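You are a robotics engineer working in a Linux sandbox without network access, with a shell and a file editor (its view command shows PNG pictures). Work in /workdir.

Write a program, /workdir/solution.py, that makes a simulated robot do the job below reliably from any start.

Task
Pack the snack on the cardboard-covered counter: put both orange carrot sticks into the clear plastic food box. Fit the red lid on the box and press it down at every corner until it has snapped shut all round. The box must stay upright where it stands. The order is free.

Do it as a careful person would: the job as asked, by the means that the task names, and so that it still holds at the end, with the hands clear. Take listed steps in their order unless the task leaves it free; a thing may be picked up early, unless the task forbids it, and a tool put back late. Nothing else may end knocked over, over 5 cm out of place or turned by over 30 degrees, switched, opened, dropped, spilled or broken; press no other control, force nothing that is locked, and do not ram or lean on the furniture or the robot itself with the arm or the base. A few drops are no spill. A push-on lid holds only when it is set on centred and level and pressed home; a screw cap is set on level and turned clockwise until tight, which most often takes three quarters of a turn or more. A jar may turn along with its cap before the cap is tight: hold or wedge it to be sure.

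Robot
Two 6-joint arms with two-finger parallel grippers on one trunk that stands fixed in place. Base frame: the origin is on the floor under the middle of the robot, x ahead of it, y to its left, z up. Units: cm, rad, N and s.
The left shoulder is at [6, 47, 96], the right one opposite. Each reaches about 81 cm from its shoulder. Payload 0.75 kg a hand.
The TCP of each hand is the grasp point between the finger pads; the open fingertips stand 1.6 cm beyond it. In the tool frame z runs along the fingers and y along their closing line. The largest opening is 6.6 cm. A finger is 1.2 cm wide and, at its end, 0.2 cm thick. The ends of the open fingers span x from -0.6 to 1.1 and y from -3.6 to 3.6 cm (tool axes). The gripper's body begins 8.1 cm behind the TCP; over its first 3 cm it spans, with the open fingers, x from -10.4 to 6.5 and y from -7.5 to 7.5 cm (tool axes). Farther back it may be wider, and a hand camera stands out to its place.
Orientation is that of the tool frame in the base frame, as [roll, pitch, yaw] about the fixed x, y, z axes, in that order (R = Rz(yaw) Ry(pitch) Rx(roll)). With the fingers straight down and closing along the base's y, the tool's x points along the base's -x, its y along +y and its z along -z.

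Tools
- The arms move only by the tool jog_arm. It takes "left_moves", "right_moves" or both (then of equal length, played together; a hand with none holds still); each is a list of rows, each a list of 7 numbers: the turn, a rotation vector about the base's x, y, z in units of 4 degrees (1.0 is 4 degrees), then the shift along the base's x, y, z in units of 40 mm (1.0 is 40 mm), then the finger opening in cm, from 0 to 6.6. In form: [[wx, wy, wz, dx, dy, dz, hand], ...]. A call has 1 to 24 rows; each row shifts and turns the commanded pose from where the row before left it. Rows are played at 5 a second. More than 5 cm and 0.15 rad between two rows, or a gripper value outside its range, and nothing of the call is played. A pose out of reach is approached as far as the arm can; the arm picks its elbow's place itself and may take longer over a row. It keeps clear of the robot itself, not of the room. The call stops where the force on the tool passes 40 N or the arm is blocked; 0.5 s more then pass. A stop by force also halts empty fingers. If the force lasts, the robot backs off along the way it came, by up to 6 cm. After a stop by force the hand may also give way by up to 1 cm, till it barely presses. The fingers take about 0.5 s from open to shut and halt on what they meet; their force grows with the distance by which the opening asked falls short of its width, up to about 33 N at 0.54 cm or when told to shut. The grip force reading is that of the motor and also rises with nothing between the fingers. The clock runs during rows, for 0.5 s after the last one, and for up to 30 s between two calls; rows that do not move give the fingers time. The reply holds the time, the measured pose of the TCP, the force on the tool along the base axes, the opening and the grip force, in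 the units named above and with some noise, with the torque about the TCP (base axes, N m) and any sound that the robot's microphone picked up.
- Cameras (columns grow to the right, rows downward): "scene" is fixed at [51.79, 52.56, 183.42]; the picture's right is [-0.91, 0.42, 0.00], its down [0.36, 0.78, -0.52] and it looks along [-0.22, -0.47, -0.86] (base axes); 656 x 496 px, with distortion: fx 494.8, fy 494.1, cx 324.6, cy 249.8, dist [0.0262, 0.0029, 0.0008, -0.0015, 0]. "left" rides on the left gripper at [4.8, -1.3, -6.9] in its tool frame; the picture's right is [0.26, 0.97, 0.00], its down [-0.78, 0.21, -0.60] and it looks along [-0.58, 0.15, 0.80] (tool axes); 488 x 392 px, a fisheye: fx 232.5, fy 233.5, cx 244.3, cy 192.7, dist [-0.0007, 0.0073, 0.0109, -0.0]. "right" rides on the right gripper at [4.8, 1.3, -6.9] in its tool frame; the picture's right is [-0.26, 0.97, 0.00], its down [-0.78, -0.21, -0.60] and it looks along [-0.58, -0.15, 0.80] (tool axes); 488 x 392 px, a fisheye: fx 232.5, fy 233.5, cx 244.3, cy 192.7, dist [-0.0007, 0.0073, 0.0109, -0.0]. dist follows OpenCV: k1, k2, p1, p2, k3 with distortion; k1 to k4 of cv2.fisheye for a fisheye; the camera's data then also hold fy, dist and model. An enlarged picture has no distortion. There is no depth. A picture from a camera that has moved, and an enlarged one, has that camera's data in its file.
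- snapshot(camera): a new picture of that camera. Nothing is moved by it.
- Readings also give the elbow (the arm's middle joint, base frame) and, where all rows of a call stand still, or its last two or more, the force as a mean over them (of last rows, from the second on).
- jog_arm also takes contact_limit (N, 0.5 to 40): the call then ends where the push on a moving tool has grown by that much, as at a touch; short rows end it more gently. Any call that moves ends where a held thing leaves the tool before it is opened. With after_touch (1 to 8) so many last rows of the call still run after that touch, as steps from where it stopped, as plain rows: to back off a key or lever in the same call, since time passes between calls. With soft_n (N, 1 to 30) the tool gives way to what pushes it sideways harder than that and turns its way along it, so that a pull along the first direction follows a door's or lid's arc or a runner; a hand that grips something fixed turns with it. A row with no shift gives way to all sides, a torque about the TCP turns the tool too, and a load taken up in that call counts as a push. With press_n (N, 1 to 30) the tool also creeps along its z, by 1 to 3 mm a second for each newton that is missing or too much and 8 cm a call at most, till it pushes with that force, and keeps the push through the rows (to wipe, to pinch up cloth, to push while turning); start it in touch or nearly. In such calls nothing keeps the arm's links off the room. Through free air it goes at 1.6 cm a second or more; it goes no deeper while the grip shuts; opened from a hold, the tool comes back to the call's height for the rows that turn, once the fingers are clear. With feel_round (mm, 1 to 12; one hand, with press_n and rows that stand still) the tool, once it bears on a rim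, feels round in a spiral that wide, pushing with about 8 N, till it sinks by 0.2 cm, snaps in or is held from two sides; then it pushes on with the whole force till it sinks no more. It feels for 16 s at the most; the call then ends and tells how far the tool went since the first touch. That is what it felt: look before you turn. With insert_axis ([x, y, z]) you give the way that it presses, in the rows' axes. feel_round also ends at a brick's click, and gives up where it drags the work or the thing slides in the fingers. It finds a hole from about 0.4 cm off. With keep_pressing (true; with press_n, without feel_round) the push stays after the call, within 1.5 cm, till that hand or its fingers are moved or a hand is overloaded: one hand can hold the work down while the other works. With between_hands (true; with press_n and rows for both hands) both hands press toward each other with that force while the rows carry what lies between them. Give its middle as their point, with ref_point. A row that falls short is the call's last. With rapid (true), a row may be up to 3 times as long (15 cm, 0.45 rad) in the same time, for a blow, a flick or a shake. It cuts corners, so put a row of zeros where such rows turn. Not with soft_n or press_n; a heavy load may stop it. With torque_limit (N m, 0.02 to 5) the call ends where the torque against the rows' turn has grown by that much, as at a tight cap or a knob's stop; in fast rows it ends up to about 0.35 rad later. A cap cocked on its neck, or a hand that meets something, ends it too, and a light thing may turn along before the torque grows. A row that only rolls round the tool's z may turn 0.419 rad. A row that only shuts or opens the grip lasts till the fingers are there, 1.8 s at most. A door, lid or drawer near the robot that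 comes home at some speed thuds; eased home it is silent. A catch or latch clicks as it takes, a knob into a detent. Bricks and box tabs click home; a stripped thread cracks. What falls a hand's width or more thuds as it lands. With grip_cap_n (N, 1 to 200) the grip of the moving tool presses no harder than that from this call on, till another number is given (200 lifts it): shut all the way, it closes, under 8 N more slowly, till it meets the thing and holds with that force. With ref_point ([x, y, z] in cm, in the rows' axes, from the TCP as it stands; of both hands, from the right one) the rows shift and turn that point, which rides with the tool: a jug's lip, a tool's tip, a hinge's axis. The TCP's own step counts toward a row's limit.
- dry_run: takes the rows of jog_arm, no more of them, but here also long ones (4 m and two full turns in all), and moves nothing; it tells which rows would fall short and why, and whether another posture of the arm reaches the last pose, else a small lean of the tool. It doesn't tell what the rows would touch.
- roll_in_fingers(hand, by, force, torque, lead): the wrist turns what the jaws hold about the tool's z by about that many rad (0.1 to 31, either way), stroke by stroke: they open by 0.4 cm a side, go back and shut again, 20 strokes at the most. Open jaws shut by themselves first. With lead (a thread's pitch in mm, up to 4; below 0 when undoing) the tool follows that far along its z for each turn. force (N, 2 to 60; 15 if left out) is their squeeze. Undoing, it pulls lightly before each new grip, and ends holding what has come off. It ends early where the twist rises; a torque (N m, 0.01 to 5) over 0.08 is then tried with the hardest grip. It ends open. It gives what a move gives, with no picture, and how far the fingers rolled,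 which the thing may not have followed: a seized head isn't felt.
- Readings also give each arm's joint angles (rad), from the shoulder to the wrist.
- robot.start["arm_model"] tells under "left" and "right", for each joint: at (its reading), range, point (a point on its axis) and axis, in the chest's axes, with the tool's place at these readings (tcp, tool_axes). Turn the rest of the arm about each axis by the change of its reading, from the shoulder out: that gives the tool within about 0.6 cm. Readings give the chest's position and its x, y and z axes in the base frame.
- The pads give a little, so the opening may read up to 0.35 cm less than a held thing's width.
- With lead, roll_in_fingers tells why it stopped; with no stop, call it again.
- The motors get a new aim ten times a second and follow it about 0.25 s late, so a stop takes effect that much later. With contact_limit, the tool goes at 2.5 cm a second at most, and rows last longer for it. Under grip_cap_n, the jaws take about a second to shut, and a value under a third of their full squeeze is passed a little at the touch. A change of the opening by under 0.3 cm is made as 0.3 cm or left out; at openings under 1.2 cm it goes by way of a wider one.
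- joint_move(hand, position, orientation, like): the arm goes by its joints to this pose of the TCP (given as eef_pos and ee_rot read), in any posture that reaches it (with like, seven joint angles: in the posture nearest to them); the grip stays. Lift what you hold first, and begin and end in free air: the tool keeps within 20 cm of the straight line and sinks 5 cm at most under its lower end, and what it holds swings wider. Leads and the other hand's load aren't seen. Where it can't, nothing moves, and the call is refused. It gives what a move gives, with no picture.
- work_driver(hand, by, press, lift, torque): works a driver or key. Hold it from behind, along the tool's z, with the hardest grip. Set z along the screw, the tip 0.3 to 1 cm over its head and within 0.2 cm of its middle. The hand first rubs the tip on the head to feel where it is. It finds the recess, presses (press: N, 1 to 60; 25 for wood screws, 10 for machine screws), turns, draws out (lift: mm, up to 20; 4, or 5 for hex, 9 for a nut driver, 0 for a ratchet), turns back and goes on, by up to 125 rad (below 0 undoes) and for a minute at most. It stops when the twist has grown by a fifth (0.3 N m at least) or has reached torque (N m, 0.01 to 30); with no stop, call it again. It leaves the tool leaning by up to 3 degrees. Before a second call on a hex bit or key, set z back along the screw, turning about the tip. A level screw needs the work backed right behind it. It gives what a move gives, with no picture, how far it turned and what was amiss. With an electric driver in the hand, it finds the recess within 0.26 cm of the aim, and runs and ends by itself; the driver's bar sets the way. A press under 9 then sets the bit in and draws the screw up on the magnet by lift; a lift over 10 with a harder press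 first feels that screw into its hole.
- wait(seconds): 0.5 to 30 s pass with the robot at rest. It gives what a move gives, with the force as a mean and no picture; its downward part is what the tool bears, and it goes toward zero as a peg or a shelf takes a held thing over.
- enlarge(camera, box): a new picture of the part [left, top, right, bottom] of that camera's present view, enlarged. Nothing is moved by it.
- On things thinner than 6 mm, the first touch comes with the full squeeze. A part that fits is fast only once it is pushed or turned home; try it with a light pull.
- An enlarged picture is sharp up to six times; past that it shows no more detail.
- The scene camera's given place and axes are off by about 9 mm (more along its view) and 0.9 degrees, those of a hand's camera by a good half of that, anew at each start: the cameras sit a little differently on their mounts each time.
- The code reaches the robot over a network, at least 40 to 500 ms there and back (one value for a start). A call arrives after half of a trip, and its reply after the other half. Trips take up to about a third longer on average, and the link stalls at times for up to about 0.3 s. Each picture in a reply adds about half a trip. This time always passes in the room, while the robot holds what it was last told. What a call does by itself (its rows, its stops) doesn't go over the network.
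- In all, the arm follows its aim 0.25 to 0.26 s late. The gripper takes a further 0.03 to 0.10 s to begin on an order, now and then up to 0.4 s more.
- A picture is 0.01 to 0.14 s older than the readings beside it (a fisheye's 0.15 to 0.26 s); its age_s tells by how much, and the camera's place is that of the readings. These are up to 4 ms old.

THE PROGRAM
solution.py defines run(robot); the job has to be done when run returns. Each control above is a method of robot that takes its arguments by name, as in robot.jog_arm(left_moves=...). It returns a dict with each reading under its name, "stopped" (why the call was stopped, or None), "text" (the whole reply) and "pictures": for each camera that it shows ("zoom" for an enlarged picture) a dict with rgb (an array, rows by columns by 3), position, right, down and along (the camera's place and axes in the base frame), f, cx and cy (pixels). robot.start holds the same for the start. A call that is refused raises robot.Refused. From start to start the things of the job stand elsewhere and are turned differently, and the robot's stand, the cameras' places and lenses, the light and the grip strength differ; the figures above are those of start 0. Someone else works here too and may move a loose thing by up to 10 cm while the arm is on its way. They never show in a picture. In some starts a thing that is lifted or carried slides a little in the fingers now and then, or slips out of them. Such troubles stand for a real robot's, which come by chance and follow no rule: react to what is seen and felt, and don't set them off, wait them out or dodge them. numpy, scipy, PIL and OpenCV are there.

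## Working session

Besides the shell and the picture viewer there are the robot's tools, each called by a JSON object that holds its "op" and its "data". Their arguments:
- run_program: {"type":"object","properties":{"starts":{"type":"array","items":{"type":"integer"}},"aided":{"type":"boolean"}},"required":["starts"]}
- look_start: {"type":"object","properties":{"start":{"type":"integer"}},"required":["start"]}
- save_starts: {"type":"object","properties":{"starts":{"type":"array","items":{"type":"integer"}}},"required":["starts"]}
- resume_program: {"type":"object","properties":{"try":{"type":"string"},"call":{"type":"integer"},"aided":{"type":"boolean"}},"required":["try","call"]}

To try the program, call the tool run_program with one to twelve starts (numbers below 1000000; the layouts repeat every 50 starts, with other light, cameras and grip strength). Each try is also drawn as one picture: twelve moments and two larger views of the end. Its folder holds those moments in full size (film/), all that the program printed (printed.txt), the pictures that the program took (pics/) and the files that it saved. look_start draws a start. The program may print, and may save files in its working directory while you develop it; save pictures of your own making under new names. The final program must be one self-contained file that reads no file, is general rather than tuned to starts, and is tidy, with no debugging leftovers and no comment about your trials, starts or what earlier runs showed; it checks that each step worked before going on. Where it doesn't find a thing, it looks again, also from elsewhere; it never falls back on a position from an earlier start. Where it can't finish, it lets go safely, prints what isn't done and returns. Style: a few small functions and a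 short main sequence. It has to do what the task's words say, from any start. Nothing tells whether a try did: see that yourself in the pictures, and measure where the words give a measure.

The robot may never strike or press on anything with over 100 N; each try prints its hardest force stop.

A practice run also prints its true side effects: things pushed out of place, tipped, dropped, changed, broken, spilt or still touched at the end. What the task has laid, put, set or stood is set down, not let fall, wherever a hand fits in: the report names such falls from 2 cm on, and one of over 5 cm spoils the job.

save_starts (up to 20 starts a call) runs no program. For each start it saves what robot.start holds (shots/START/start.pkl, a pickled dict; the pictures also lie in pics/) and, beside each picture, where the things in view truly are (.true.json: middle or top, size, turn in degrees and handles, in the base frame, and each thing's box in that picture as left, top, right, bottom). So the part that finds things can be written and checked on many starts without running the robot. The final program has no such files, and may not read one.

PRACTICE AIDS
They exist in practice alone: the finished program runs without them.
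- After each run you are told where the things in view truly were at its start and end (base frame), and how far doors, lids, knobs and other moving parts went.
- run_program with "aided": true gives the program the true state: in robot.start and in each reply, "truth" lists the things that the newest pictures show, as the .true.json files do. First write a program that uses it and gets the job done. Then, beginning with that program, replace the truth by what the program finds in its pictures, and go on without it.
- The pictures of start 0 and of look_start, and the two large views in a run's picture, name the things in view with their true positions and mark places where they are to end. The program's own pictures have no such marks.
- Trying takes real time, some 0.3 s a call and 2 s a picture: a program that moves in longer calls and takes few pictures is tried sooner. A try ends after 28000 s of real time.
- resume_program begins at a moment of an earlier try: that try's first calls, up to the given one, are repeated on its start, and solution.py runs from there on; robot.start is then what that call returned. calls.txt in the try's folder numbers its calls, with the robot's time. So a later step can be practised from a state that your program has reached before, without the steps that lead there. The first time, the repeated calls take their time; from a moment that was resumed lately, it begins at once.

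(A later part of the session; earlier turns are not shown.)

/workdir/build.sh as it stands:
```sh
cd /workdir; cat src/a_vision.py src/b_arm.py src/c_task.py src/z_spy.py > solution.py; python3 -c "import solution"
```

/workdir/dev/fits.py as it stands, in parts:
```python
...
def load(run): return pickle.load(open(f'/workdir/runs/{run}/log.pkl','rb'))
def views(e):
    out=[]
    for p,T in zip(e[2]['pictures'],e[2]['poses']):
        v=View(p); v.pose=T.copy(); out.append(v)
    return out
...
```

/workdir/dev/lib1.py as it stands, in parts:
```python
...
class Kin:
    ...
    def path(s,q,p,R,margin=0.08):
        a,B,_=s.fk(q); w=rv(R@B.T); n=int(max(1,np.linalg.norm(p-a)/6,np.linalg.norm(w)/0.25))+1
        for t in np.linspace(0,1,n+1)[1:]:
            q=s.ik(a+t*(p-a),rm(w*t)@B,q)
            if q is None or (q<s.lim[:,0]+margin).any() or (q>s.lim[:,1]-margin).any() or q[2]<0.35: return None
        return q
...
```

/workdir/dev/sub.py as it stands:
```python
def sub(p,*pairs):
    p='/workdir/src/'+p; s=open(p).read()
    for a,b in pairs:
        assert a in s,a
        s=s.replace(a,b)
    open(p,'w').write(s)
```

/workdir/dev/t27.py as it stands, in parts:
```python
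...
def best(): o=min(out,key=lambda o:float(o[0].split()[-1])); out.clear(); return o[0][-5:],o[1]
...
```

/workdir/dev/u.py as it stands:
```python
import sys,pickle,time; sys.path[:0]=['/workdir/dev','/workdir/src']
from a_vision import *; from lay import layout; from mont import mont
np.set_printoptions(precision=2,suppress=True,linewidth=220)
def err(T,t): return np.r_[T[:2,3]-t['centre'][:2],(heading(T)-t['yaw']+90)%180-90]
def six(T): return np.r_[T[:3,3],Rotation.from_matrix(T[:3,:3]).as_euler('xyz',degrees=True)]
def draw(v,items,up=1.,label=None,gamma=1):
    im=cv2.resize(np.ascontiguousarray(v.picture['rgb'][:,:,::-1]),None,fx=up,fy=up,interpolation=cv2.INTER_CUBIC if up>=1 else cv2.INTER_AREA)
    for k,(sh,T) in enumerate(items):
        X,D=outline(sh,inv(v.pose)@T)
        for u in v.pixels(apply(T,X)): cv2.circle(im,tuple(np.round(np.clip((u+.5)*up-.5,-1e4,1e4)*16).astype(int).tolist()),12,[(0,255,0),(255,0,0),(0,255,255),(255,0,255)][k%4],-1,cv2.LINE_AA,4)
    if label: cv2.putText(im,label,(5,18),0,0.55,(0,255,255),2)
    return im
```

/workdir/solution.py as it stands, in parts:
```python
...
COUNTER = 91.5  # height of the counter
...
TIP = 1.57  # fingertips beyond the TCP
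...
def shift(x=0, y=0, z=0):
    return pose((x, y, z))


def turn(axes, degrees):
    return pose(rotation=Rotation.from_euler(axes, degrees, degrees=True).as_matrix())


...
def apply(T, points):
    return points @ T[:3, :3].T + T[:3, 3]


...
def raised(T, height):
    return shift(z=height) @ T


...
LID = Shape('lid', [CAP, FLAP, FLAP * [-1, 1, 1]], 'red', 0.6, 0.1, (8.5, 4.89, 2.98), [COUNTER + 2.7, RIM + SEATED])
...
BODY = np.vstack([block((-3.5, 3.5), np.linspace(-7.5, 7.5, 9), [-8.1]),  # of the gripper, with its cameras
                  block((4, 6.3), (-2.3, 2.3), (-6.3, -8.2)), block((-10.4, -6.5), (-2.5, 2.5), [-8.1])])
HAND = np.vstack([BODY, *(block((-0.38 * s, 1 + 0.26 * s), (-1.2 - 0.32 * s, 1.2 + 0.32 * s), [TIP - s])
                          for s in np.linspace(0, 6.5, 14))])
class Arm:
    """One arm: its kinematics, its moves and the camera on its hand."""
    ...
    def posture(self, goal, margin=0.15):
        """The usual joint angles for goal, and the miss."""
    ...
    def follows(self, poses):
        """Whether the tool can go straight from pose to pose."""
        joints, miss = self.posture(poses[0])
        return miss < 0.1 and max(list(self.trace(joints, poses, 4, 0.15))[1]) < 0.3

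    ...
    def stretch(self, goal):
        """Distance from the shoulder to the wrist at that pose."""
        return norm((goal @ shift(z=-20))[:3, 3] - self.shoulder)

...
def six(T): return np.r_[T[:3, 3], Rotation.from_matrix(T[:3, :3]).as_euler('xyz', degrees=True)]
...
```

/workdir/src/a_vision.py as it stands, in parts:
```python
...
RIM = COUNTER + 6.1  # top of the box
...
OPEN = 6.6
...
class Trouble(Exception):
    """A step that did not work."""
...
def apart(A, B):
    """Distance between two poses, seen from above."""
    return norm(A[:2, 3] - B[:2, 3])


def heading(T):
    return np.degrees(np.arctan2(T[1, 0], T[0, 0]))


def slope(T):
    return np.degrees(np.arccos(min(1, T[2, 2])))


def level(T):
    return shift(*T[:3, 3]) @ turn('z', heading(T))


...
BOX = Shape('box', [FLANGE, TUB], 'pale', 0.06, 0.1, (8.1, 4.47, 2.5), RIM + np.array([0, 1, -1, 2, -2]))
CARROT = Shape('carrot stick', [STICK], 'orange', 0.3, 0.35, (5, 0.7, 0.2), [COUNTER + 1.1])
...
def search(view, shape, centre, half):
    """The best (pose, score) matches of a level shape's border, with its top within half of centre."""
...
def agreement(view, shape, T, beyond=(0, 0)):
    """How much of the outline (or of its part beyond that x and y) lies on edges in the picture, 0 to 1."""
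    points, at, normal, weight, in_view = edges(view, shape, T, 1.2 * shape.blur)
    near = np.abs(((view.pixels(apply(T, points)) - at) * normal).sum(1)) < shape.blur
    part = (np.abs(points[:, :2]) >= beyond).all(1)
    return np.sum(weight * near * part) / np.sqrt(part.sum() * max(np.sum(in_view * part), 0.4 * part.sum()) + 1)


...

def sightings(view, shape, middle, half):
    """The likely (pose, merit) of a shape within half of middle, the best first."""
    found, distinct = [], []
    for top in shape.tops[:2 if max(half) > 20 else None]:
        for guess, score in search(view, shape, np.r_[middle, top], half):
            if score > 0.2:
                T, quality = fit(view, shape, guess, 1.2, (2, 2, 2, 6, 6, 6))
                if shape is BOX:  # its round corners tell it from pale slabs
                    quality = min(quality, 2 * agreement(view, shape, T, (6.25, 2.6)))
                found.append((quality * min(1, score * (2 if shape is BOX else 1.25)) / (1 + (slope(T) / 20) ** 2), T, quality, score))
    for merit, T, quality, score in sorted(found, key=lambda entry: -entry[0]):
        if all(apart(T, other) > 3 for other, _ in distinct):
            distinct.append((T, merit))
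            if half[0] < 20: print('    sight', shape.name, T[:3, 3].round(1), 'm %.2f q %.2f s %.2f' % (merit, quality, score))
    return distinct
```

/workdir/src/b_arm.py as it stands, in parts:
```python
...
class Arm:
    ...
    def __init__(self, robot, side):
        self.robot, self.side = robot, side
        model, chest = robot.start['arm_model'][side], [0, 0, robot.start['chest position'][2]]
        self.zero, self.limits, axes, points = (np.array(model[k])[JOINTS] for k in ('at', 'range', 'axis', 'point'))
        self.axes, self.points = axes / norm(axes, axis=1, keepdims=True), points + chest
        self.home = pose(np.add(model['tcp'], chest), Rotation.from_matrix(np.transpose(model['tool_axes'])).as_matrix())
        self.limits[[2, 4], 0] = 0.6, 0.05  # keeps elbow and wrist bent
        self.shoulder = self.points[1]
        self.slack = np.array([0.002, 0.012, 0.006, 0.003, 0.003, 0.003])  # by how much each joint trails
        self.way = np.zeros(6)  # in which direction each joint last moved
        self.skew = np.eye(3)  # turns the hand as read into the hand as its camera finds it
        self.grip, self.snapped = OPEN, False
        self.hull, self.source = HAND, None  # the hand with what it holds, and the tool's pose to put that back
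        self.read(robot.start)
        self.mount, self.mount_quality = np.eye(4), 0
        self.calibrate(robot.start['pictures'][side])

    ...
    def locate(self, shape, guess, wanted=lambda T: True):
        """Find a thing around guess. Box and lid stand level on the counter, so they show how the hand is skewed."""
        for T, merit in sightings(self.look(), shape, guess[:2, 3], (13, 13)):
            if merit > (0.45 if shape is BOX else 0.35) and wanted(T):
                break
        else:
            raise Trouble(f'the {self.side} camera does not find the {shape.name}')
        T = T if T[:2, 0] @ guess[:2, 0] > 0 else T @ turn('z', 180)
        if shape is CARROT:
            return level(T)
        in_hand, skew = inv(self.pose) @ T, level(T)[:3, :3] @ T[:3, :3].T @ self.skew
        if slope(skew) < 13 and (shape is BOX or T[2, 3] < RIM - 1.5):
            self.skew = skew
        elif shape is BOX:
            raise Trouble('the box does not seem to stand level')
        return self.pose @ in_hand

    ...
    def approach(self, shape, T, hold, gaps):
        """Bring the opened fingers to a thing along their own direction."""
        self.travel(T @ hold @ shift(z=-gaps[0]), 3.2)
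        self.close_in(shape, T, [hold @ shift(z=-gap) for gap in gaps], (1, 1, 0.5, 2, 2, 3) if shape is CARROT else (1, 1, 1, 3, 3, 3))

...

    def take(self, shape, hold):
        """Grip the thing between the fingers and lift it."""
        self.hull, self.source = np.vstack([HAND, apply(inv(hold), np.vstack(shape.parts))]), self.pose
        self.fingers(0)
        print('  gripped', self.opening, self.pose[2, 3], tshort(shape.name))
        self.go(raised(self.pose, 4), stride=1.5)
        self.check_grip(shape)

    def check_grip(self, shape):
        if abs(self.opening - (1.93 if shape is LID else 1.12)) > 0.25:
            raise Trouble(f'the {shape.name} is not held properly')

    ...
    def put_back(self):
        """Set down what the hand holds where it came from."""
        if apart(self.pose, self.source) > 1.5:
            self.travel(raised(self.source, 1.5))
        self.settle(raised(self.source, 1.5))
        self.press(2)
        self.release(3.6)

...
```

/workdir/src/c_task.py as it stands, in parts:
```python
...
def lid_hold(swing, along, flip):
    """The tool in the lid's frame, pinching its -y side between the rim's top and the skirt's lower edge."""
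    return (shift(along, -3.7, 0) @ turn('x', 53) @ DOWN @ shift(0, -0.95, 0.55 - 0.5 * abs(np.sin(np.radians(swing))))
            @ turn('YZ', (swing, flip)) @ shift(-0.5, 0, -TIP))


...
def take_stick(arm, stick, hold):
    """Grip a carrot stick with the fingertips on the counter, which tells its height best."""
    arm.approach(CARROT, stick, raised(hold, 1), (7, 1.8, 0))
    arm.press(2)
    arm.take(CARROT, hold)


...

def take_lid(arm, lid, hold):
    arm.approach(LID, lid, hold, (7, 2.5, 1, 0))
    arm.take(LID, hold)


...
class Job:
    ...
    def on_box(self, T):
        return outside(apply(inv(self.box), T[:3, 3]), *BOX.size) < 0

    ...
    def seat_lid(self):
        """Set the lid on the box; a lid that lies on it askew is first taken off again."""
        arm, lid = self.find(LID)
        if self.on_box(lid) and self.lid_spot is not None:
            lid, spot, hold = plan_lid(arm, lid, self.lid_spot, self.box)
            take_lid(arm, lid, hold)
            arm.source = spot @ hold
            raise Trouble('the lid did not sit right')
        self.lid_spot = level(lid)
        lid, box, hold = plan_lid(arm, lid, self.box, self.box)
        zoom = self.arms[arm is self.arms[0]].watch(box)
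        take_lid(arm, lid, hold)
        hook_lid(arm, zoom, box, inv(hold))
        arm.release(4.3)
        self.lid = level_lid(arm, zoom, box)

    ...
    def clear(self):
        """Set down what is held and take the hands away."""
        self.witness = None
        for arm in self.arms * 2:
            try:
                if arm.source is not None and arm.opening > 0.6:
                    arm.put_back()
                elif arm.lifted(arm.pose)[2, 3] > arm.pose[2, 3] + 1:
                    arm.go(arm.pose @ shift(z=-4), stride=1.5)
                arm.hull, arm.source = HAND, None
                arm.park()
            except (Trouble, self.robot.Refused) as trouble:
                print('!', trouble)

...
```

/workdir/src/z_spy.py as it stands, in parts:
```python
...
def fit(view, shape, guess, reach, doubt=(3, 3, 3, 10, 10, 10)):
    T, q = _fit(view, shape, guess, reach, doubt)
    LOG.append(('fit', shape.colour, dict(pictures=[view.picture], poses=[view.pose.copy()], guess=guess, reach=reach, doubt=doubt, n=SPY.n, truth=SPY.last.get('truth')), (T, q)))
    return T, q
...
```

```bash
cd /workdir; cat > dev/t63.py <<'E'
import sys; sys.path.insert(0,'/workdir')
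from solution import *
import solution as S
L=pickle.load(open('/workdir/runs/037_start102/log.pkl','rb'))
class R: start=L[0][3]
S.SPY=type('X',(),dict(n=0,last={}))
arm=Arm(R,'right')
for alpha,tilt,off in ((42,57,1.2),(44,57,1.2),(40,60,1.2),(40,60,0)):
  side=1
  h=shift(8.35,off*side,-1.6)@turn('x',alpha*side)@turn('z',-90*side)@shift(-0.5,0,-TIP); lid=shift(40,-25,COUNTER)@turn('x',180)
  T=turn('x',tilt*side); pts=apply(T,np.vstack(LID.parts)); T=raised(T,-pts[:,2].min())
  print(alpha,tilt,off,'pick',apply(lid@h,HAND[len(BODY):])[:,2].min()-COUNTER, apply(lid@h,BODY)[:,2].min()-COUNTER,'place body',apply(T@h,BODY)[:,2].min(),'tool z',(T@h)[:3,2],'x',(T@h)[:3,0],'grip',(T@h)[:3,3])
def hold_(end,side): return shift(8.35*end,1.2*side,-1.6)@turn('x',42*side)@turn('z',-90*side)@shift(-0.5,0,-TIP)
for x,y in ((32,-22),(37,-22),(43,-27),(48,-22),(40,-12),(36,-32)):
  for head in (90,45,0,135):
    lid=shift(x,y,COUNTER)@turn('ZX',(head,180)); out=[]
    for end,side in product((1,-1),(1,-1)):
        h=hold_(end,side); pick=lid@h
        if not(arm.stretch(pick@shift(z=-6))<58 and arm.follows([pick@shift(z=-6),pick,raised(pick,8)])): continue
        ok=[]
        for yaw in range(0,360,30):
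            T=turn('ZX',(yaw,57*side)); T=shift(x,y,COUNTER+.5-apply(T,np.vstack(LID.parts))[:,2].min())@T; P=T@h
            away=P[:2,2]@(P[:2,3]-arm.shoulder[:2])/norm(P[:2,3]-arm.shoulder[:2])
            if arm.stretch(P)<58 and arm.follows([raised(P,8),P,P@shift(z=-5)]): ok.append('%d(%.1f)'%(np.degrees(np.arctan2(P[1,2],P[0,2])),arm.posture(P)[0][4]))
        out.append(f'{end},{side}: '+' '.join(ok))
    print(x,y,head,' | '.join(out))
E
python3 dev/t63.py
```

```text
42 57 1.2 pick 1.2654346968205772 1.492686853054849 place body 0.7189784302054543 tool z [ 0.   -0.99 -0.16] x [ 0.    0.16 -0.99] grip [8.35 3.47 5.96]
44 57 1.2 pick 1.2526708147704966 0.9842396312716915 place body 1.02466069540759 tool z [ 0.   -0.98 -0.19] x [ 0.    0.19 -0.98] grip [8.35 3.44 6.01]
40 60 1.2 pick 1.2786061951567262 2.0012648193772407 place body 1.0288208998151624 tool z [ 0.   -0.98 -0.17] x [ 0.    0.17 -0.98] grip [8.35 3.44 6.14]
40 60 0 pick 1.2786061951567262 2.0012648193772407 place body -0.010409584726163601 tool z [ 0.   -0.98 -0.17] x [ 0.    0.17 -0.98] grip [8.35 2.84 5.1 ]
32 -22 90 1,-1: 90(1.4) 120(1.7) -30(1.7) 0(1.3) 59(1.1) | -1,1: -30(1.7) 0(1.3) 60(1.1) 90(1.4) 120(1.7) | -1,-1: 90(1.4) 120(1.7) -30(1.7) 0(1.4) 30(1.1)
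32 -22 45 1,1: -30(1.7) 0(1.4) 29(1.1) 90(1.4) 120(1.7) | 1,-1: 90(1.4) 120(1.7) -30(1.7) 0(1.3) 59(1.1) | -1,1: -30(1.7) 0(1.3) 60(1.1) 90(1.4) 120(1.7) | -1,-1: 90(1.4) 120(1.7) -30(1.7) 0(1.4) 30(1.1)
32 -22 0 1,1: -30(1.7) 0(1.4) 29(1.1) 90(1.4) 120(1.7) | -1,1: -30(1.7) 0(1.3) 60(1.1) 90(1.4) 120(1.7) | -1,-1: 90(1.4) 120(1.7) -30(1.7) 0(1.4) 30(1.1)
32 -22 135 1,-1: 90(1.4) 120(1.7) -30(1.7) 0(1.3) 59(1.1) | -1,-1: 90(1.4) 120(1.7) -30(1.7) 0(1.4) 30(1.1)
37 -22 90 1,-1: 90(1.4) 120(1.8) -30(1.6) 0(1.2) 59(1.1) | -1,-1: 90(1.4) 120(1.8) -30(1.6) 0(1.3) 30(1.0) 59(0.9)
37 -22 45 1,1: -30(1.6) 0(1.3) 29(1.0) 60(0.9) 90(1.4) 120(1.8) | 1,-1: 90(1.4) 120(1.8) -30(1.6) 0(1.2) 59(1.1) | -1,1: -30(1.6) 0(1.2) 60(1.1) 90(1.4) 120(1.8) | -1,-1: 90(1.4) 120(1.8) -30(1.6) 0(1.3) 30(1.0) 59(0.9)
37 -22 0 1,1: -30(1.6) 0(1.3) 29(1.0) 60(0.9) 90(1.4) 120(1.8) | -1,1: -30(1.6) 0(1.2) 60(1.1) 90(1.4) 120(1.8) | -1,-1: 90(1.4) 120(1.8) -30(1.6) 0(1.3) 30(1.0) 59(0.9)
37 -22 135 1,-1: 90(1.4) 120(1.8) -30(1.6) 0(1.2) 59(1.1) | -1,-1: 90(1.4) 120(1.8) -30(1.6) 0(1.3) 30(1.0) 59(0.9)
43 -27 90 1,-1: 90(1.5) 120(1.9) -59(1.9) -30(1.5) 0(1.0) 30(0.9) 59(1.2) | -1,-1: 90(1.5) 120(1.9) -59(1.9) -30(1.5) 0(1.2) 30(0.9) 59(1.1)
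43 -27 45 1,-1: 90(1.5) 120(1.9) -59(1.9) -30(1.5) 0(1.0) 30(0.9) 59(1.2) | -1,1: -60(1.9) -30(1.5) 0(1.0) 29(0.9) 60(1.2) 90(1.5) 120(1.9) | -1,-1: 90(1.5) 120(1.9) -59(1.9) -30(1.5) 0(1.2) 30(0.9) 59(1.1)
43 -27 0 1,1: -60(1.9) -30(1.5) 0(1.2) 29(0.9) 60(1.1) 90(1.5) 120(1.9) | -1,1: -60(1.9) -30(1.5) 0(1.0) 29(0.9) 60(1.2) 90(1.5) 120(1.9) | -1,-1: 90(1.5) 120(1.9) -59(1.9) -30(1.5) 0(1.2) 30(0.9) 59(1.1)
43 -27 135 1,-1: 90(1.5) 120(1.9) -59(1.9) -30(1.5) 0(1.0) 30(0.9) 59(1.2) | -1,-1: 90(1.5) 120(1.9) -59(1.9) -30(1.5) 0(1.2) 30(0.9) 59(1.1)
48 -22 90 1,-1: 90(1.5) -59(1.9) -30(1.4) 0(1.0) 30(0.8) 59(1.1) | -1,-1: 90(1.4) 120(1.9) -30(1.5) 0(1.1) 30(0.8) 59(1.0)
48 -22 45 -1,1: -60(1.9) -30(1.4) 0(1.0) 29(0.8) 60(1.1) 90(1.5) | -1,-1: 90(1.4) 120(1.9) -30(1.5) 0(1.1) 30(0.8) 59(1.0)
48 -22 0 1,1: -30(1.5) 0(1.1) 29(0.8) 60(1.0) 90(1.4) 120(1.9) | -1,1: -60(1.9) -30(1.4) 0(1.0) 29(0.8) 60(1.1) 90(1.5)
48 -22 135 1,-1: 90(1.5) -59(1.9) -30(1.4) 0(1.0) 30(0.8) 59(1.1) | -1,-1: 90(1.4) 120(1.9) -30(1.5) 0(1.1) 30(0.8) 59(1.0)
40 -12 90 1,-1: 90(1.3) 120(1.7) -30(1.7) 0(1.2) 59(0.9) | -1,-1: 90(1.2) 120(1.6) -30(1.7) 0(1.3) 30(0.9)
40 -12 45 -1,1: -30(1.7) 0(1.2) 60(0.9) 90(1.3) 120(1.7) | -1,-1: 90(1.2) 120(1.6) -30(1.7) 0(1.3) 30(0.9)
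40 -12 0 1,1: -30(1.7) 0(1.3) 29(0.9) 90(1.2) 120(1.6) | -1,1: -30(1.7) 0(1.2) 60(0.9) 90(1.3) 120(1.7)
40 -12 135 1,-1: 90(1.3) 120(1.7) -30(1.7) 0(1.2) 59(0.9) | -1,-1: 90(1.2) 120(1.6) -30(1.7) 0(1.3) 30(0.9)
36 -32 90 1,-1: 90(1.6) 120(1.9) -59(1.9) -30(1.6) 30(1.0) 59(1.3) | -1,-1: 90(1.6) -59(1.9) -30(1.5) 0(1.3) 59(1.2)
36 -32 45 1,1: -60(1.9) -30(1.5) 0(1.3) 60(1.2) 90(1.6) | 1,-1: 90(1.6) 120(1.9) -59(1.9) -30(1.6) 30(1.0) 59(1.3) | -1,1: -60(1.9) -30(1.6) 29(1.0) 60(1.3) 90(1.6) 120(1.9) | -1,-1: 90(1.6) -59(1.9) -30(1.5) 0(1.3) 59(1.2)
36 -32 0 1,1: -60(1.9) -30(1.5) 0(1.3) 60(1.2) 90(1.6) | 1,-1: 90(1.6) 120(1.9) -59(1.9) -30(1.6) 30(1.0) 59(1.3) | -1,1: -60(1.9) -30(1.6) 29(1.0) 60(1.3) 90(1.6) 120(1.9) | -1,-1: 90(1.6) -59(1.9) -30(1.5) 0(1.3) 59(1.2)
36 -32 135 1,-1: 90(1.6) 120(1.9) -59(1.9) -30(1.6) 30(1.0) 59(1.3) | -1,-1: 90(1.6) -59(1.9) -30(1.5) 0(1.3) 59(1.2)
```

```bash
cd /workdir/dev; cat > t64.py <<'E'
from fits import *
import glob,os
for r in sorted(glob.glob('../runs/02[569]*')+glob.glob('../runs/037*')):
    L=load(os.path.basename(r)); best={}
    for e in L:
        if e[0]=='fit' and e[1]=='red' and e[2]['reach']==1.2 and tuple(e[2]['doubt'])==(2,2,2,6,6,6) and e[2]['pictures'][0].get('model')=='fisheye':
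            n=e[2]['n']
            if e[3][1]>best.get(n,(0,))[0]: best[n]=(e[3][1],e)
    out=[]
    for n,(q,e) in best.items():
        T=e[3][0]; t=[x['tilt'] for x in (e[2]['truth'] or []) if x['name']=='lid']
        if q<.35 or T[2,3]>RIM-1: continue
        v=views(e)[0]
        T2,q2=fit(v,LID,shift(*e[2]['guess'][:2,3],COUNTER)@turn('ZX',(heading(T),180)),1.2,(2,2,2,6,6,6))
        a,b=agreement(v,LID,T,(8,0)),agreement(v,LID,T2,(8,0))
        out.append('%s%.2f/%.2f(%.2f/%.2f)'%('DOWN ' if t and t[0]>150 else '',q,q2,a,b))
    print(r[8:],*out)
E
python3 t64.py
```

```text
025_start0 0.92/0.74(0.76/0.32)
025_start1 0.98/0.43(0.95/0.33)
025_start16 0.86/0.54(1.00/0.21)
025_start20 0.91/0.65(0.98/0.26)
025_start27 0.89/0.67(0.79/0.25)
025_start33 0.86/0.65(0.60/0.28)
025_start8 0.98/0.68(0.93/0.32)
025_start9 0.96/0.73(0.95/0.37)
026_start52 0.88/0.69(0.71/0.38)
026_start53 0.96/0.67(0.99/0.35) 0.98/0.73(0.98/0.38)
026_start54 0.95/0.72(0.97/0.38)
026_start56 0.82/0.60(0.89/0.28)
026_start57 0.97/0.70(0.97/0.31) 0.68/0.58(0.67/0.41) 0.98/0.68(0.95/0.28) 0.68/0.56(0.69/0.43) 0.97/0.71(0.97/0.34) 0.71/0.60(0.72/0.44) 0.97/0.66(0.95/0.21) 0.77/0.62(0.77/0.46) 0.99/0.71(0.98/0.33) 0.75/0.61(0.73/0.47)
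026_start60 0.67/0.58(0.50/0.28) 0.90/0.73(0.71/0.29) 0.65/0.58(0.53/0.34) 0.92/0.71(0.74/0.29) 0.89/0.72(0.67/0.29) 0.88/0.70(0.64/0.24) 0.73/0.61(0.50/0.28)
026_start61
026_start62
026_start63 0.89/0.72(0.78/0.32)
026_start64 0.88/0.61(0.91/0.22)
029_start53 0.97/0.69(0.99/0.36)
029_start57 0.94/0.71(0.85/0.37) 0.81/0.57(0.85/0.31)
029_start60 0.89/0.70(0.67/0.27)
029_start61 0.90/0.71(0.65/0.36)
029_start62 0.87/0.64(0.98/0.36)
029_start63 0.83/0.37(0.71/0.18)
029_start65 0.80/0.54(0.82/0.33) 0.84/0.65(0.73/0.31)
029_start67 0.94/0.69(0.81/0.29)
037_start102 0.89/0.66(0.79/0.38) DOWN 0.49/0.58(0.35/0.53) DOWN 0.57/0.57(0.36/0.50) DOWN 0.56/0.65(0.31/0.62) 0.89/0.65(0.80/0.39) 0.85/0.62(0.82/0.39)
037_start103 0.96/0.68(0.87/0.26)
037_start105 0.95/0.43(0.85/0.34) 0.97/0.67(0.98/0.36)
037_start107 0.90/0.52(0.82/0.27) 0.90/0.67(0.80/0.36)
037_start113 0.99/0.72(0.98/0.37)
037_start115 0.93/0.69(0.83/0.29)
037_start118 0.84/0.60(0.97/0.46) 0.82/0.62(0.98/0.32) 0.93/0.70(0.98/0.42)
037_start121 0.99/0.71(0.95/0.33)
```

```bash
cd /workdir; cat > /tmp/ed.py <<'E'
import sys; sys.path.insert(0,'/workdir/dev')
from sub import sub
sub('a_vision.py',
("    return np.degrees(np.arccos(min(1, T[2, 2])))","    return np.degrees(np.arccos(min(1, abs(T[2, 2]))))"),
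('''def sightings(view, shape, middle, half):
    """The likely (pose, merit) of a shape within half of middle, the best first."""
    found, distinct = [], []
    for top in shape.tops[:2 if max(half) > 20 else None]:
        for guess, score in search(view, shape, np.r_[middle, top], half):
            if score > 0.2:
                T, quality = fit(view, shape, guess, 1.2, (2, 2, 2, 6, 6, 6))
                if shape is BOX:  # its round corners tell it from pale slabs
                    quality = min(quality, 2 * agreement(view, shape, T, (6.25, 2.6)))
                found.append((quality * min(1, score * (2 if shape is BOX else 1.25)) / (1 + (slope(T) / 20) ** 2), T, quality, score))
    for merit, T, quality, score in sorted(found, key=lambda entry: -entry[0]):
        if all(apart(T, other) > 3 for other, _ in distinct):
            distinct.append((T, merit))
            if half[0] < 20: print('    sight', shape.name, T[:3, 3].round(1), 'm %.2f q %.2f s %.2f' % (merit, quality, score))
    return distinct''','''def rate(view, shape, guess, score):
    """The fitted pose of a template match, and its merit (0 to 1)."""
    T, quality = fit(view, shape, guess, 1.2, (2, 2, 2, 6, 6, 6))
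    if shape is BOX:  # its round corners tell it from pale slabs
        quality, score = min(quality, 2 * agreement(view, shape, T, (6.25, 2.6))), 1.6 * score
    if shape is LID:  # its flaps tell which way up it is
        quality = (quality + agreement(view, shape, T, (8, 0))) / 2
    return T, quality * min(1, 1.25 * score) / (1 + (slope(T) / (45 if shape is LID else 20)) ** 2)


def sightings(view, shape, middle, half):
    """The likely (pose, merit) of a shape within half of middle, the best first."""
    wide, found, distinct = max(half) > 20, [], []
    ways_up = [np.eye(4), shift(z=-2.7) @ turn('x', 180)] if shape is LID and not wide else [np.eye(4)]
    for top in shape.tops[:2 if wide else None]:
        matches = search(view, shape, np.r_[middle, top], half)
        found += [rate(view, shape, guess @ way, score) for guess, score in matches if score > 0.2 for way in ways_up]
    for T, merit in sorted(found, key=lambda entry: -entry[1]):
        if all(apart(T, other) > 3 for other, _ in distinct):
            distinct.append((T, merit))
            if half[0] < 20: print('    sight', shape.name, six(T), 'm %.2f' % merit)
    return distinct'''))
sub('b_arm.py',
('''    def take(self, shape, hold):
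        """Grip the thing between the fingers and lift it."""
        self.hull, self.source = np.vstack([HAND, apply(inv(hold), np.vstack(shape.parts))]), self.pose
''','''    def take(self, shape, hold, width):
        """Grip the thing between the fingers, where it has that width, and lift it."""
        self.hull = np.vstack([HAND, apply(inv(hold), np.vstack(shape.parts))])
        self.source, self.width = self.pose, width
'''),
("abs(self.opening - (1.93 if shape is LID else 1.12)) > 0.25","abs(self.opening - self.width) > 0.25"),
("self.grip, self.snapped = OPEN, False","self.grip, self.width, self.snapped = OPEN, 0, False"),
("        if shape is CARROT:\n            return level(T)\n        in_hand","        if shape is CARROT:\n            return level(T)\n        in_hand"),
("if slope(skew) < 13 and (shape is BOX or T[2, 3] < RIM - 1.5):","if skew[2, 2] > np.cos(np.radians(13)) and (shape is BOX or T[2, 3] < RIM - 1.5):"),
)
sub('c_task.py',
("arm.take(CARROT, hold)","arm.take(CARROT, hold, 1.12)"),
('''def take_lid(arm, lid, hold):
    arm.approach(LID, lid, hold, (7, 2.5, 1, 0))
    arm.take(LID, hold)
''','''def take_lid(arm, lid, hold, width=1.93):
    arm.approach(LID, lid, hold, (7, 2.5, 1, 0))
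    arm.take(LID, hold, width)


def turn_lid_over(arm, lid, spot, box):
    """Take a lid that lies on its back by an end flap, and set it down at spot so that it tips onto its flaps."""
    for bearing, end, side in product((0, 30, -30, 60), (1, -1), (1, -1)):
        hold = shift(8.35 * end, 1.2 * side, -1.6) @ turn('XZ', (42 * side, -90 * side)) @ shift(-0.5, 0, -TIP)
        pick = lid @ hold
        place = shift(*spot[:2, 3], COUNTER + 6.5) @ turn('ZX', (bearing + 90 * side, 57 * side)) @ hold
        if (arm.can_grasp(pick, box) and arm.can_grasp(place, box)):
            take_lid(arm, lid, hold, 0.3)
            arm.source = raised(place, -1.5)
            return arm.put_back()
    raise Trouble(f'the {arm.side} arm finds no way to turn the lid over')
'''),
('''        if self.on_box(lid) and self.lid_spot is not None:
''','''        if lid[2, 2] < 0:
            turn_lid_over(arm, lid, lid if self.lid_spot is None else self.lid_spot, self.box)
            raise Trouble('the lid lay on its back')
        if self.on_box(lid) and self.lid_spot is not None:
'''),
("arm.opening > 0.6","arm.opening > 0.1"),
)
E
python3 /tmp/ed.py; cat > dev/t65.py <<'E'
import sys; sys.path.insert(0,'/workdir')
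from solution import *
lid=shift(0,0,2.7)
for swing in (0,10,20,28,-28):
  print(swing,[round(apply(lid@lid_hold(swing,0,flip),BODY)[:,2].min(),1) for flip in (180,0)],[round(apply(lid@lid_hold(swing,0,flip),HAND)[:,2].min(),1) for flip in (180,0)])
E
sh build.sh; python3 dev/t65.py
```

```text
0 [np.float64(1.4), np.float64(1.4)] [np.float64(0.7), np.float64(0.7)]
10 [np.float64(1.1), np.float64(1.0)] [np.float64(0.7), np.float64(0.7)]
20 [np.float64(0.6), np.float64(0.4)] [np.float64(0.6), np.float64(0.4)]
28 [np.float64(0.1), np.float64(-0.2)] [np.float64(0.1), np.float64(-0.2)]
-28 [np.float64(-0.2), np.float64(0.1)] [np.float64(-0.2), np.float64(0.1)]
```

```bash
cd /workdir; ls; wc -l src/*; cat src/b_arm.py
```

```text
build.sh
dev
mk.sh
pics
runs
shots
solution.py
src
start0
v
  300 src/a_vision.py
  293 src/b_arm.py
  350 src/c_task.py
   53 src/z_spy.py
  996 total


# ---------------------------------------------------------------- arms

DOWN = turn('y', 180)
JOINTS = [0, 1, 3, 4, 5, 6]  # the reading of the third joint is a placeholder
LEVER = np.array([1, 1, 1, 8, 8, 8])  # weighs turns against shifts
BODY = np.vstack([block((-3.5, 3.5), np.linspace(-7.5, 7.5, 9), [-8.1]),  # of the gripper, with its cameras
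                  block((4, 6.3), (-2.3, 2.3), (-6.3, -8.2)), block((-10.4, -6.5), (-2.5, 2.5), [-8.1])])
HAND = np.vstack([BODY, *(block((-0.38 * s, 1 + 0.26 * s), (-1.2 - 0.32 * s, 1.2 + 0.32 * s), [TIP - s])
                          for s in np.linspace(0, 6.5, 14))])


class Arm:
    """One arm: its kinematics, its moves and the camera on its hand."""

    def __init__(self, robot, side):
        self.robot, self.side = robot, side
        model, chest = robot.start['arm_model'][side], [0, 0, robot.start['chest position'][2]]
        self.zero, self.limits, axes, points = (np.array(model[k])[JOINTS] for k in ('at', 'range', 'axis', 'point'))
        self.axes, self.points = axes / norm(axes, axis=1, keepdims=True), points + chest
        self.home = pose(np.add(model['tcp'], chest), Rotation.from_matrix(np.transpose(model['tool_axes'])).as_matrix())
        self.limits[[2, 4], 0] = 0.6, 0.05  # keeps elbow and wrist bent
        self.shoulder = self.points[1]
        self.slack = np.array([0.002, 0.012, 0.006, 0.003, 0.003, 0.003])  # by how much each joint trails
        self.way = np.zeros(6)  # in which direction each joint last moved
        self.skew = np.eye(3)  # turns the hand as read into the hand as its camera finds it
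        self.grip, self.width, self.snapped = OPEN, 0, False
        self.hull, self.source = HAND, None  # the hand with what it holds, and the tool's pose to put that back
        self.read(robot.start)
        self.mount, self.mount_quality = np.eye(4), 0
        self.calibrate(robot.start['pictures'][side])

    def read(self, reply):
        position, angles = reply[self.side + '_eef_pos'], reply[self.side + '_ee_rot']
        self.reading = pose(position, Rotation.from_euler('xyz', angles).as_matrix())
        self.joints = np.array(reply[self.side + '_joint angles'])[JOINTS]
        self.opening = reply[self.side + '_opening']
        self.resting = reply[self.side + '_force'][2] > 14  # more than the joints' friction explains
        self.snapped |= 'heard: snap' in reply['text']
        return reply

    def skewed(self, T):
        return pose(T[:3, 3], self.skew @ T[:3, :3])

    @property
    def pose(self):
        return self.skewed(self.reading)

    def forward(self, joints):
        """The tool's pose and its Jacobian."""
        T, axes, points = np.eye(4), [], []
        for axis, point, angle in zip(self.axes, self.points, joints - self.zero):
            axes.append(T[:3, :3] @ axis)
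            points.append(apply(T, point))
            R = cv2.Rodrigues(axis * angle)[0]
            T = T @ pose(point - R @ point, R)
        T = T @ self.home
        return T, np.c_[np.cross(axes, T[:3, 3] - points), axes].T

    def solve(self, goal, joints, margin):
        """The joint angles next to the given ones that come nearest to goal, and the miss."""
        goal = pose(goal[:3, 3], self.skew.T @ goal[:3, :3])
        low, high = (self.limits + [margin, -margin]).T
        for _ in range(40):
            T, J = self.forward(joints)
            error, J = difference(T, goal) * LEVER, J * LEVER[:, None]
            for _ in range(2):  # the second time without the joints that run into a limit
                step = np.linalg.solve(J.T @ J + 0.1 * np.eye(6), J.T @ error)
                J = J * ~((joints <= low) & (step < 0) | (joints >= high) & (step > 0))
            joints = np.clip(joints + step / max(1, 4 * np.abs(step).max()), low, high)
            if norm(step) < 1e-4:
                break
        return joints, norm(error)

    def posture(self, goal, margin=0.15):
        """The usual joint angles for goal, and the miss."""
        found = []
        for roll in (0, 2, -2):
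            found.append(self.solve(goal, np.array([self.zero[0], 0, 1.3, 0, 1.3, roll]), margin))
            if found[-1][1] < 0.1:
                break
        return min(found, key=lambda entry: entry[1])

    def trace(self, joints, poses, stride, margin=0.05):
        """Joint angles and miss at each point of the straight ways from pose to pose."""
        path = [self.solve(poses[0], joints, -0.5)]
        for start, goal in zip(poses, poses[1:]):
            route = difference(start, goal)
            count = int(max(norm(route[:3]), 25 * norm(route[3:])) / stride) + 1
            for k in range(1, count + 1):
                path.append(self.solve(moved(start, route * k / count), path[-1][0], margin))
        return zip(*path)

    def follows(self, poses):
        """Whether the tool can go straight from pose to pose."""
        joints, miss = self.posture(poses[0])
        return miss < 0.1 and max(list(self.trace(joints, poses, 4, 0.15))[1]) < 0.3

    def distance(self, T):
        return norm(T[:2, 3] - self.shoulder[:2])

    def stretch(self, goal):
        """Distance from the shoulder to the wrist at that pose."""
        return norm((goal @ shift(z=-20))[:3, 3] - self.shoulder)

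    def play(self, steps, **options):
        """Play steps (shift, turn) of the commanded pose, split to fit the limits of a row."""
        rows = []
        for step in steps:
            count = int(max(norm(step[:3]) / 4.8, norm(step[3:]) / 0.145)) + 1
            rows += [[*np.degrees(step[3:]) / 4 / count, *step[:3] / 4 / count, self.grip]] * count
        for i in range(0, len(rows), 24):
            moves = {self.side + '_moves': np.array(rows[i:i + 24]).tolist()}
            stopped = self.read(self.robot.jog_arm(**moves, **options))['stopped']
            if stopped:
                self.way = np.zeros(6)
                raise Trouble(f'the {self.side} arm was stopped: {stopped}')

    def go(self, *goals, stride=3.0, **options):
        """Move straight through goals, leading each joint by its slack; how far each falls short."""
        path, _ = self.trace(self.joints, [self.pose, *goals], stride)
        aims = [path[0] + self.way * self.slack]
        for here, there in zip(path, path[1:]):
            self.way = np.where(np.abs(there - here) > 4e-4, np.sign(there - here), self.way)
            aims += [q + self.way * self.slack for q in ([here, there] if len(aims) == 1 else [there])]
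        aims = [self.forward(q)[0] for q in aims]
        self.play([difference(a, b) for a, b in zip(aims, aims[1:])], **options)
        return (path[-1] - self.solve(self.pose, self.joints, -0.5)[0]) * self.way

    def settle(self, goal, within=0.1, stride=1.2, corrections=3):
        """Go to goal and correct until the readings show it, learning the joints' slack."""
        self.go(goal, stride=stride)
        for _ in range(corrections):
            if self.resting or norm(difference(self.pose, goal) * [1, 1, 1, 10, 10, 10]) < within:
                break
            self.slack = np.clip(self.slack + 0.4 * self.go(goal), 0.001, 0.024)

    def lifted(self, T):
        """The tool's pose, raised if need be until the hand and what it holds are above the things."""
        return raised(T, max(0, RIM + 3.5 - apply(T, self.hull)[:, 2].min()))

    def travel(self, goal, grip=None):
        """Rise above the things, cross over (by the joints if a straight way fails) and come down on goal."""
        if self.lifted(self.pose)[2, 3] > self.pose[2, 3] + 0.5:
            self.go(self.lifted(self.pose))
        self.grip = self.grip if grip is None else grip
        route, last = [self.lifted(goal)], self.posture(self.lifted(goal), 0.05)[0]
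        path, misses = self.trace(self.joints, [self.pose, *route], 4)
        if max(misses) > 1.5 or np.abs(path[-1] - last).max() > 0.3:
            steps = np.linspace(path[0], last, int(np.abs(last - path[0]).max() / 0.11) + 2)
            route = [self.lifted(self.skewed(self.forward(q)[0])) for q in steps[1:]]
        self.go(*route, goal, stride=4)

    def fingers(self, opening):
        self.grip = opening
        self.play([np.zeros(6)] * 3)

    def park(self):
        rest = shift(20, self.shoulder[1], 114) @ turn('y', -15) @ DOWN
        if apart(self.pose, rest) > 4:
            self.travel(rest, OPEN)

    def leaning(self, target, lean, bearing=None):
        """The tool at target, pointing down and away from the shoulder (or along bearing)."""
        x, y, _ = target - self.shoulder
        bearing = np.degrees(np.arctan2(y, x)) if bearing is None else bearing
        return shift(*target) @ turn('ZY', (bearing, -lean)) @ DOWN

    def tipped(self, T, offset):
        """T, tipped outward about its origin until the arm is long enough for T @ offset."""
        axis = np.cross(T[:3, 3] - self.shoulder, [0, 0, 1])
        poses = [moved(T, np.r_[0, 0, 0, angle * axis / norm(axis)]) for angle in np.arange(0, 1.2, 0.04)]
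        return next((T for T in poses if self.stretch(T @ offset) < 57.8), poses[-1])

    def face(self, T, distance, grip=None):
        """Go to where the camera sees T's origin past the fingers, with the tool turned much like T."""
        side = np.sign(self.shoulder[1])
        back = pose(-np.array([4.8, -1.3 * side, -6.9]) - distance * np.array([-0.36, 0.1 * side, 0.93]))
        self.travel(self.tipped(T, back) @ back, grip)

    def calibrate(self, picture):
        """Find how the camera sits on the hand from the open fingers in its picture."""
        tool, quality = fit(View(picture), FINGERS, self.reading, 1.2, (0.5, 0.5, 0.7, 0.4, 0.4, 0.4))
        if quality >= self.mount_quality:
            self.mount, self.mount_quality = inv(tool) @ self.reading, quality

    def look(self):
        self.read(self.robot.wait(seconds=0.5))
        picture = self.robot.snapshot(camera=self.side)['pictures'][self.side]
        if self.mount_quality < 0.5 and self.opening > OPEN - 0.1:
            self.calibrate(picture)
        return View(picture, self.pose @ self.mount @ inv(self.reading))

    def locate(self, shape, guess, wanted=lambda T: True):
        """Find a thing around guess. Box and lid stand level on the counter, so they show how the hand is skewed."""
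        for T, merit in sightings(self.look(), shape, guess[:2, 3], (13, 13)):
            if merit > (0.45 if shape is BOX else 0.35) and wanted(T):
                break
        else:
            raise Trouble(f'the {self.side} camera does not find the {shape.name}')
        T = T if T[:2, 0] @ guess[:2, 0] > 0 else T @ turn('z', 180)
        if shape is CARROT:
            return level(T)
        in_hand, skew = inv(self.pose) @ T, level(T)[:3, :3] @ T[:3, :3].T @ self.skew
        if skew[2, 2] > np.cos(np.radians(13)) and (shape is BOX or T[2, 3] < RIM - 1.5):
            self.skew = skew
        elif shape is BOX:
            raise Trouble('the box does not seem to stand level')
        return self.pose @ in_hand

    def examine(self, shape, guess, wanted=lambda T: True):
        """Look at a thing from close by, and again if it was not in the middle of the picture."""
        for _ in range(3):
            self.face(self.leaning(guess[:3, 3], -10), 25, OPEN)
            before, guess = guess, self.locate(shape, guess, wanted)
            if apart(before, guess) < 5:
                break
        return guess

    def close_in(self, shape, T, tools, doubt=(1, 1, 1, 3, 3, 3)):
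        """Go through tool poses given in a thing's frame, measuring the thing anew at each but the last."""
        reach, least = (0.75, 0.3) if shape is BOX else (3, 0.4)
        for tool in tools[:-1]:
            self.settle(T @ tool, within=0.3, stride=2)
            T, quality = fit(self.look(), shape, T, reach, doubt)
            print('  close', shape.name, six(T), '%.2f' % quality, tshort(shape.name))
            if quality < least:
                raise Trouble(f'the {shape.name} is no longer where it was')
            reach, doubt = 0.6, np.multiply(doubt, 0.45)
        self.settle(T @ tools[-1])
        return T

    def approach(self, shape, T, hold, gaps):
        """Bring the opened fingers to a thing along their own direction."""
        self.travel(T @ hold @ shift(z=-gaps[0]), 3.2)
        self.close_in(shape, T, [hold @ shift(z=-gap) for gap in gaps], (1, 1, 0.5, 2, 2, 3) if shape is CARROT else (1, 1, 1, 3, 3, 3))

    def press(self, force, rub=None):
        """Sink straight down until the hand, or what it holds, bears with that force; then rub along a shift."""
        before, options = self.joints, dict(press_n=force, insert_axis=[0, 0, -1])
        self.play([np.zeros(6)] * 12, **options)
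        self.way = np.where(np.abs(self.joints - before) > 0.004, np.sign(self.joints - before), self.way)
        if rub is not None:
            self.go(shift(*rub) @ self.pose, stride=0.15, **options)

    def take(self, shape, hold, width):
        """Grip the thing between the fingers, where it has that width, and lift it."""
        self.hull = np.vstack([HAND, apply(inv(hold), np.vstack(shape.parts))])
        self.source, self.width = self.pose, width
        self.fingers(0)
        print('  gripped', self.opening, self.pose[2, 3], tshort(shape.name))
        self.go(raised(self.pose, 4), stride=1.5)
        self.check_grip(shape)

    def check_grip(self, shape):
        if abs(self.opening - self.width) > 0.25:
            raise Trouble(f'the {shape.name} is not held properly')

    def let_go(self, opening):
        self.hull, self.source = HAND, None
        self.fingers(opening)

    def release(self, opening):
        """Open the fingers and draw them back without lifting what lies between them."""
        self.let_go(opening)
        self.go(raised(self.pose @ shift(z=-2), -0.4), self.pose @ shift(z=-5), stride=1)

    def put_back(self):
        """Set down what the hand holds where it came from."""
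        if apart(self.pose, self.source) > 1.5:
            self.travel(raised(self.source, 1.5))
        self.settle(raised(self.source, 1.5))
        self.press(2)
        self.release(3.6)

    def watch(self, box):
        """Aim the camera at the box from the side; a function that takes enlarged pictures in the box's frame."""
        self.face(self.leaning(box[:3, 3], 27, -85 * np.sign(self.shoulder[1])), 31, OPEN)
        box = self.locate(BOX, box)
        view = self.look()
        corners = view.pixels(apply(box, block((-10.5, 10.5), (-6.5, 6.5), (-6, 6))))
        frame = np.clip([corners.min(0), corners.max(0)], 0, view.rgb.shape[1::-1]).astype(int).ravel().tolist()

        def zoom(origin):
            picture = self.robot.enlarge(camera=self.side, box=frame)['pictures']['zoom']
            return View(picture, inv(origin) @ view.correction)

        box, quality = fit(zoom(np.eye(4)), BOX, box, 0.8)
        print('  watch', six(box), '%.2f' % quality)
        if quality < 0.5:
            raise Trouble(f'the {self.side} camera does not see the box clearly')
        return lambda: zoom(box)
```

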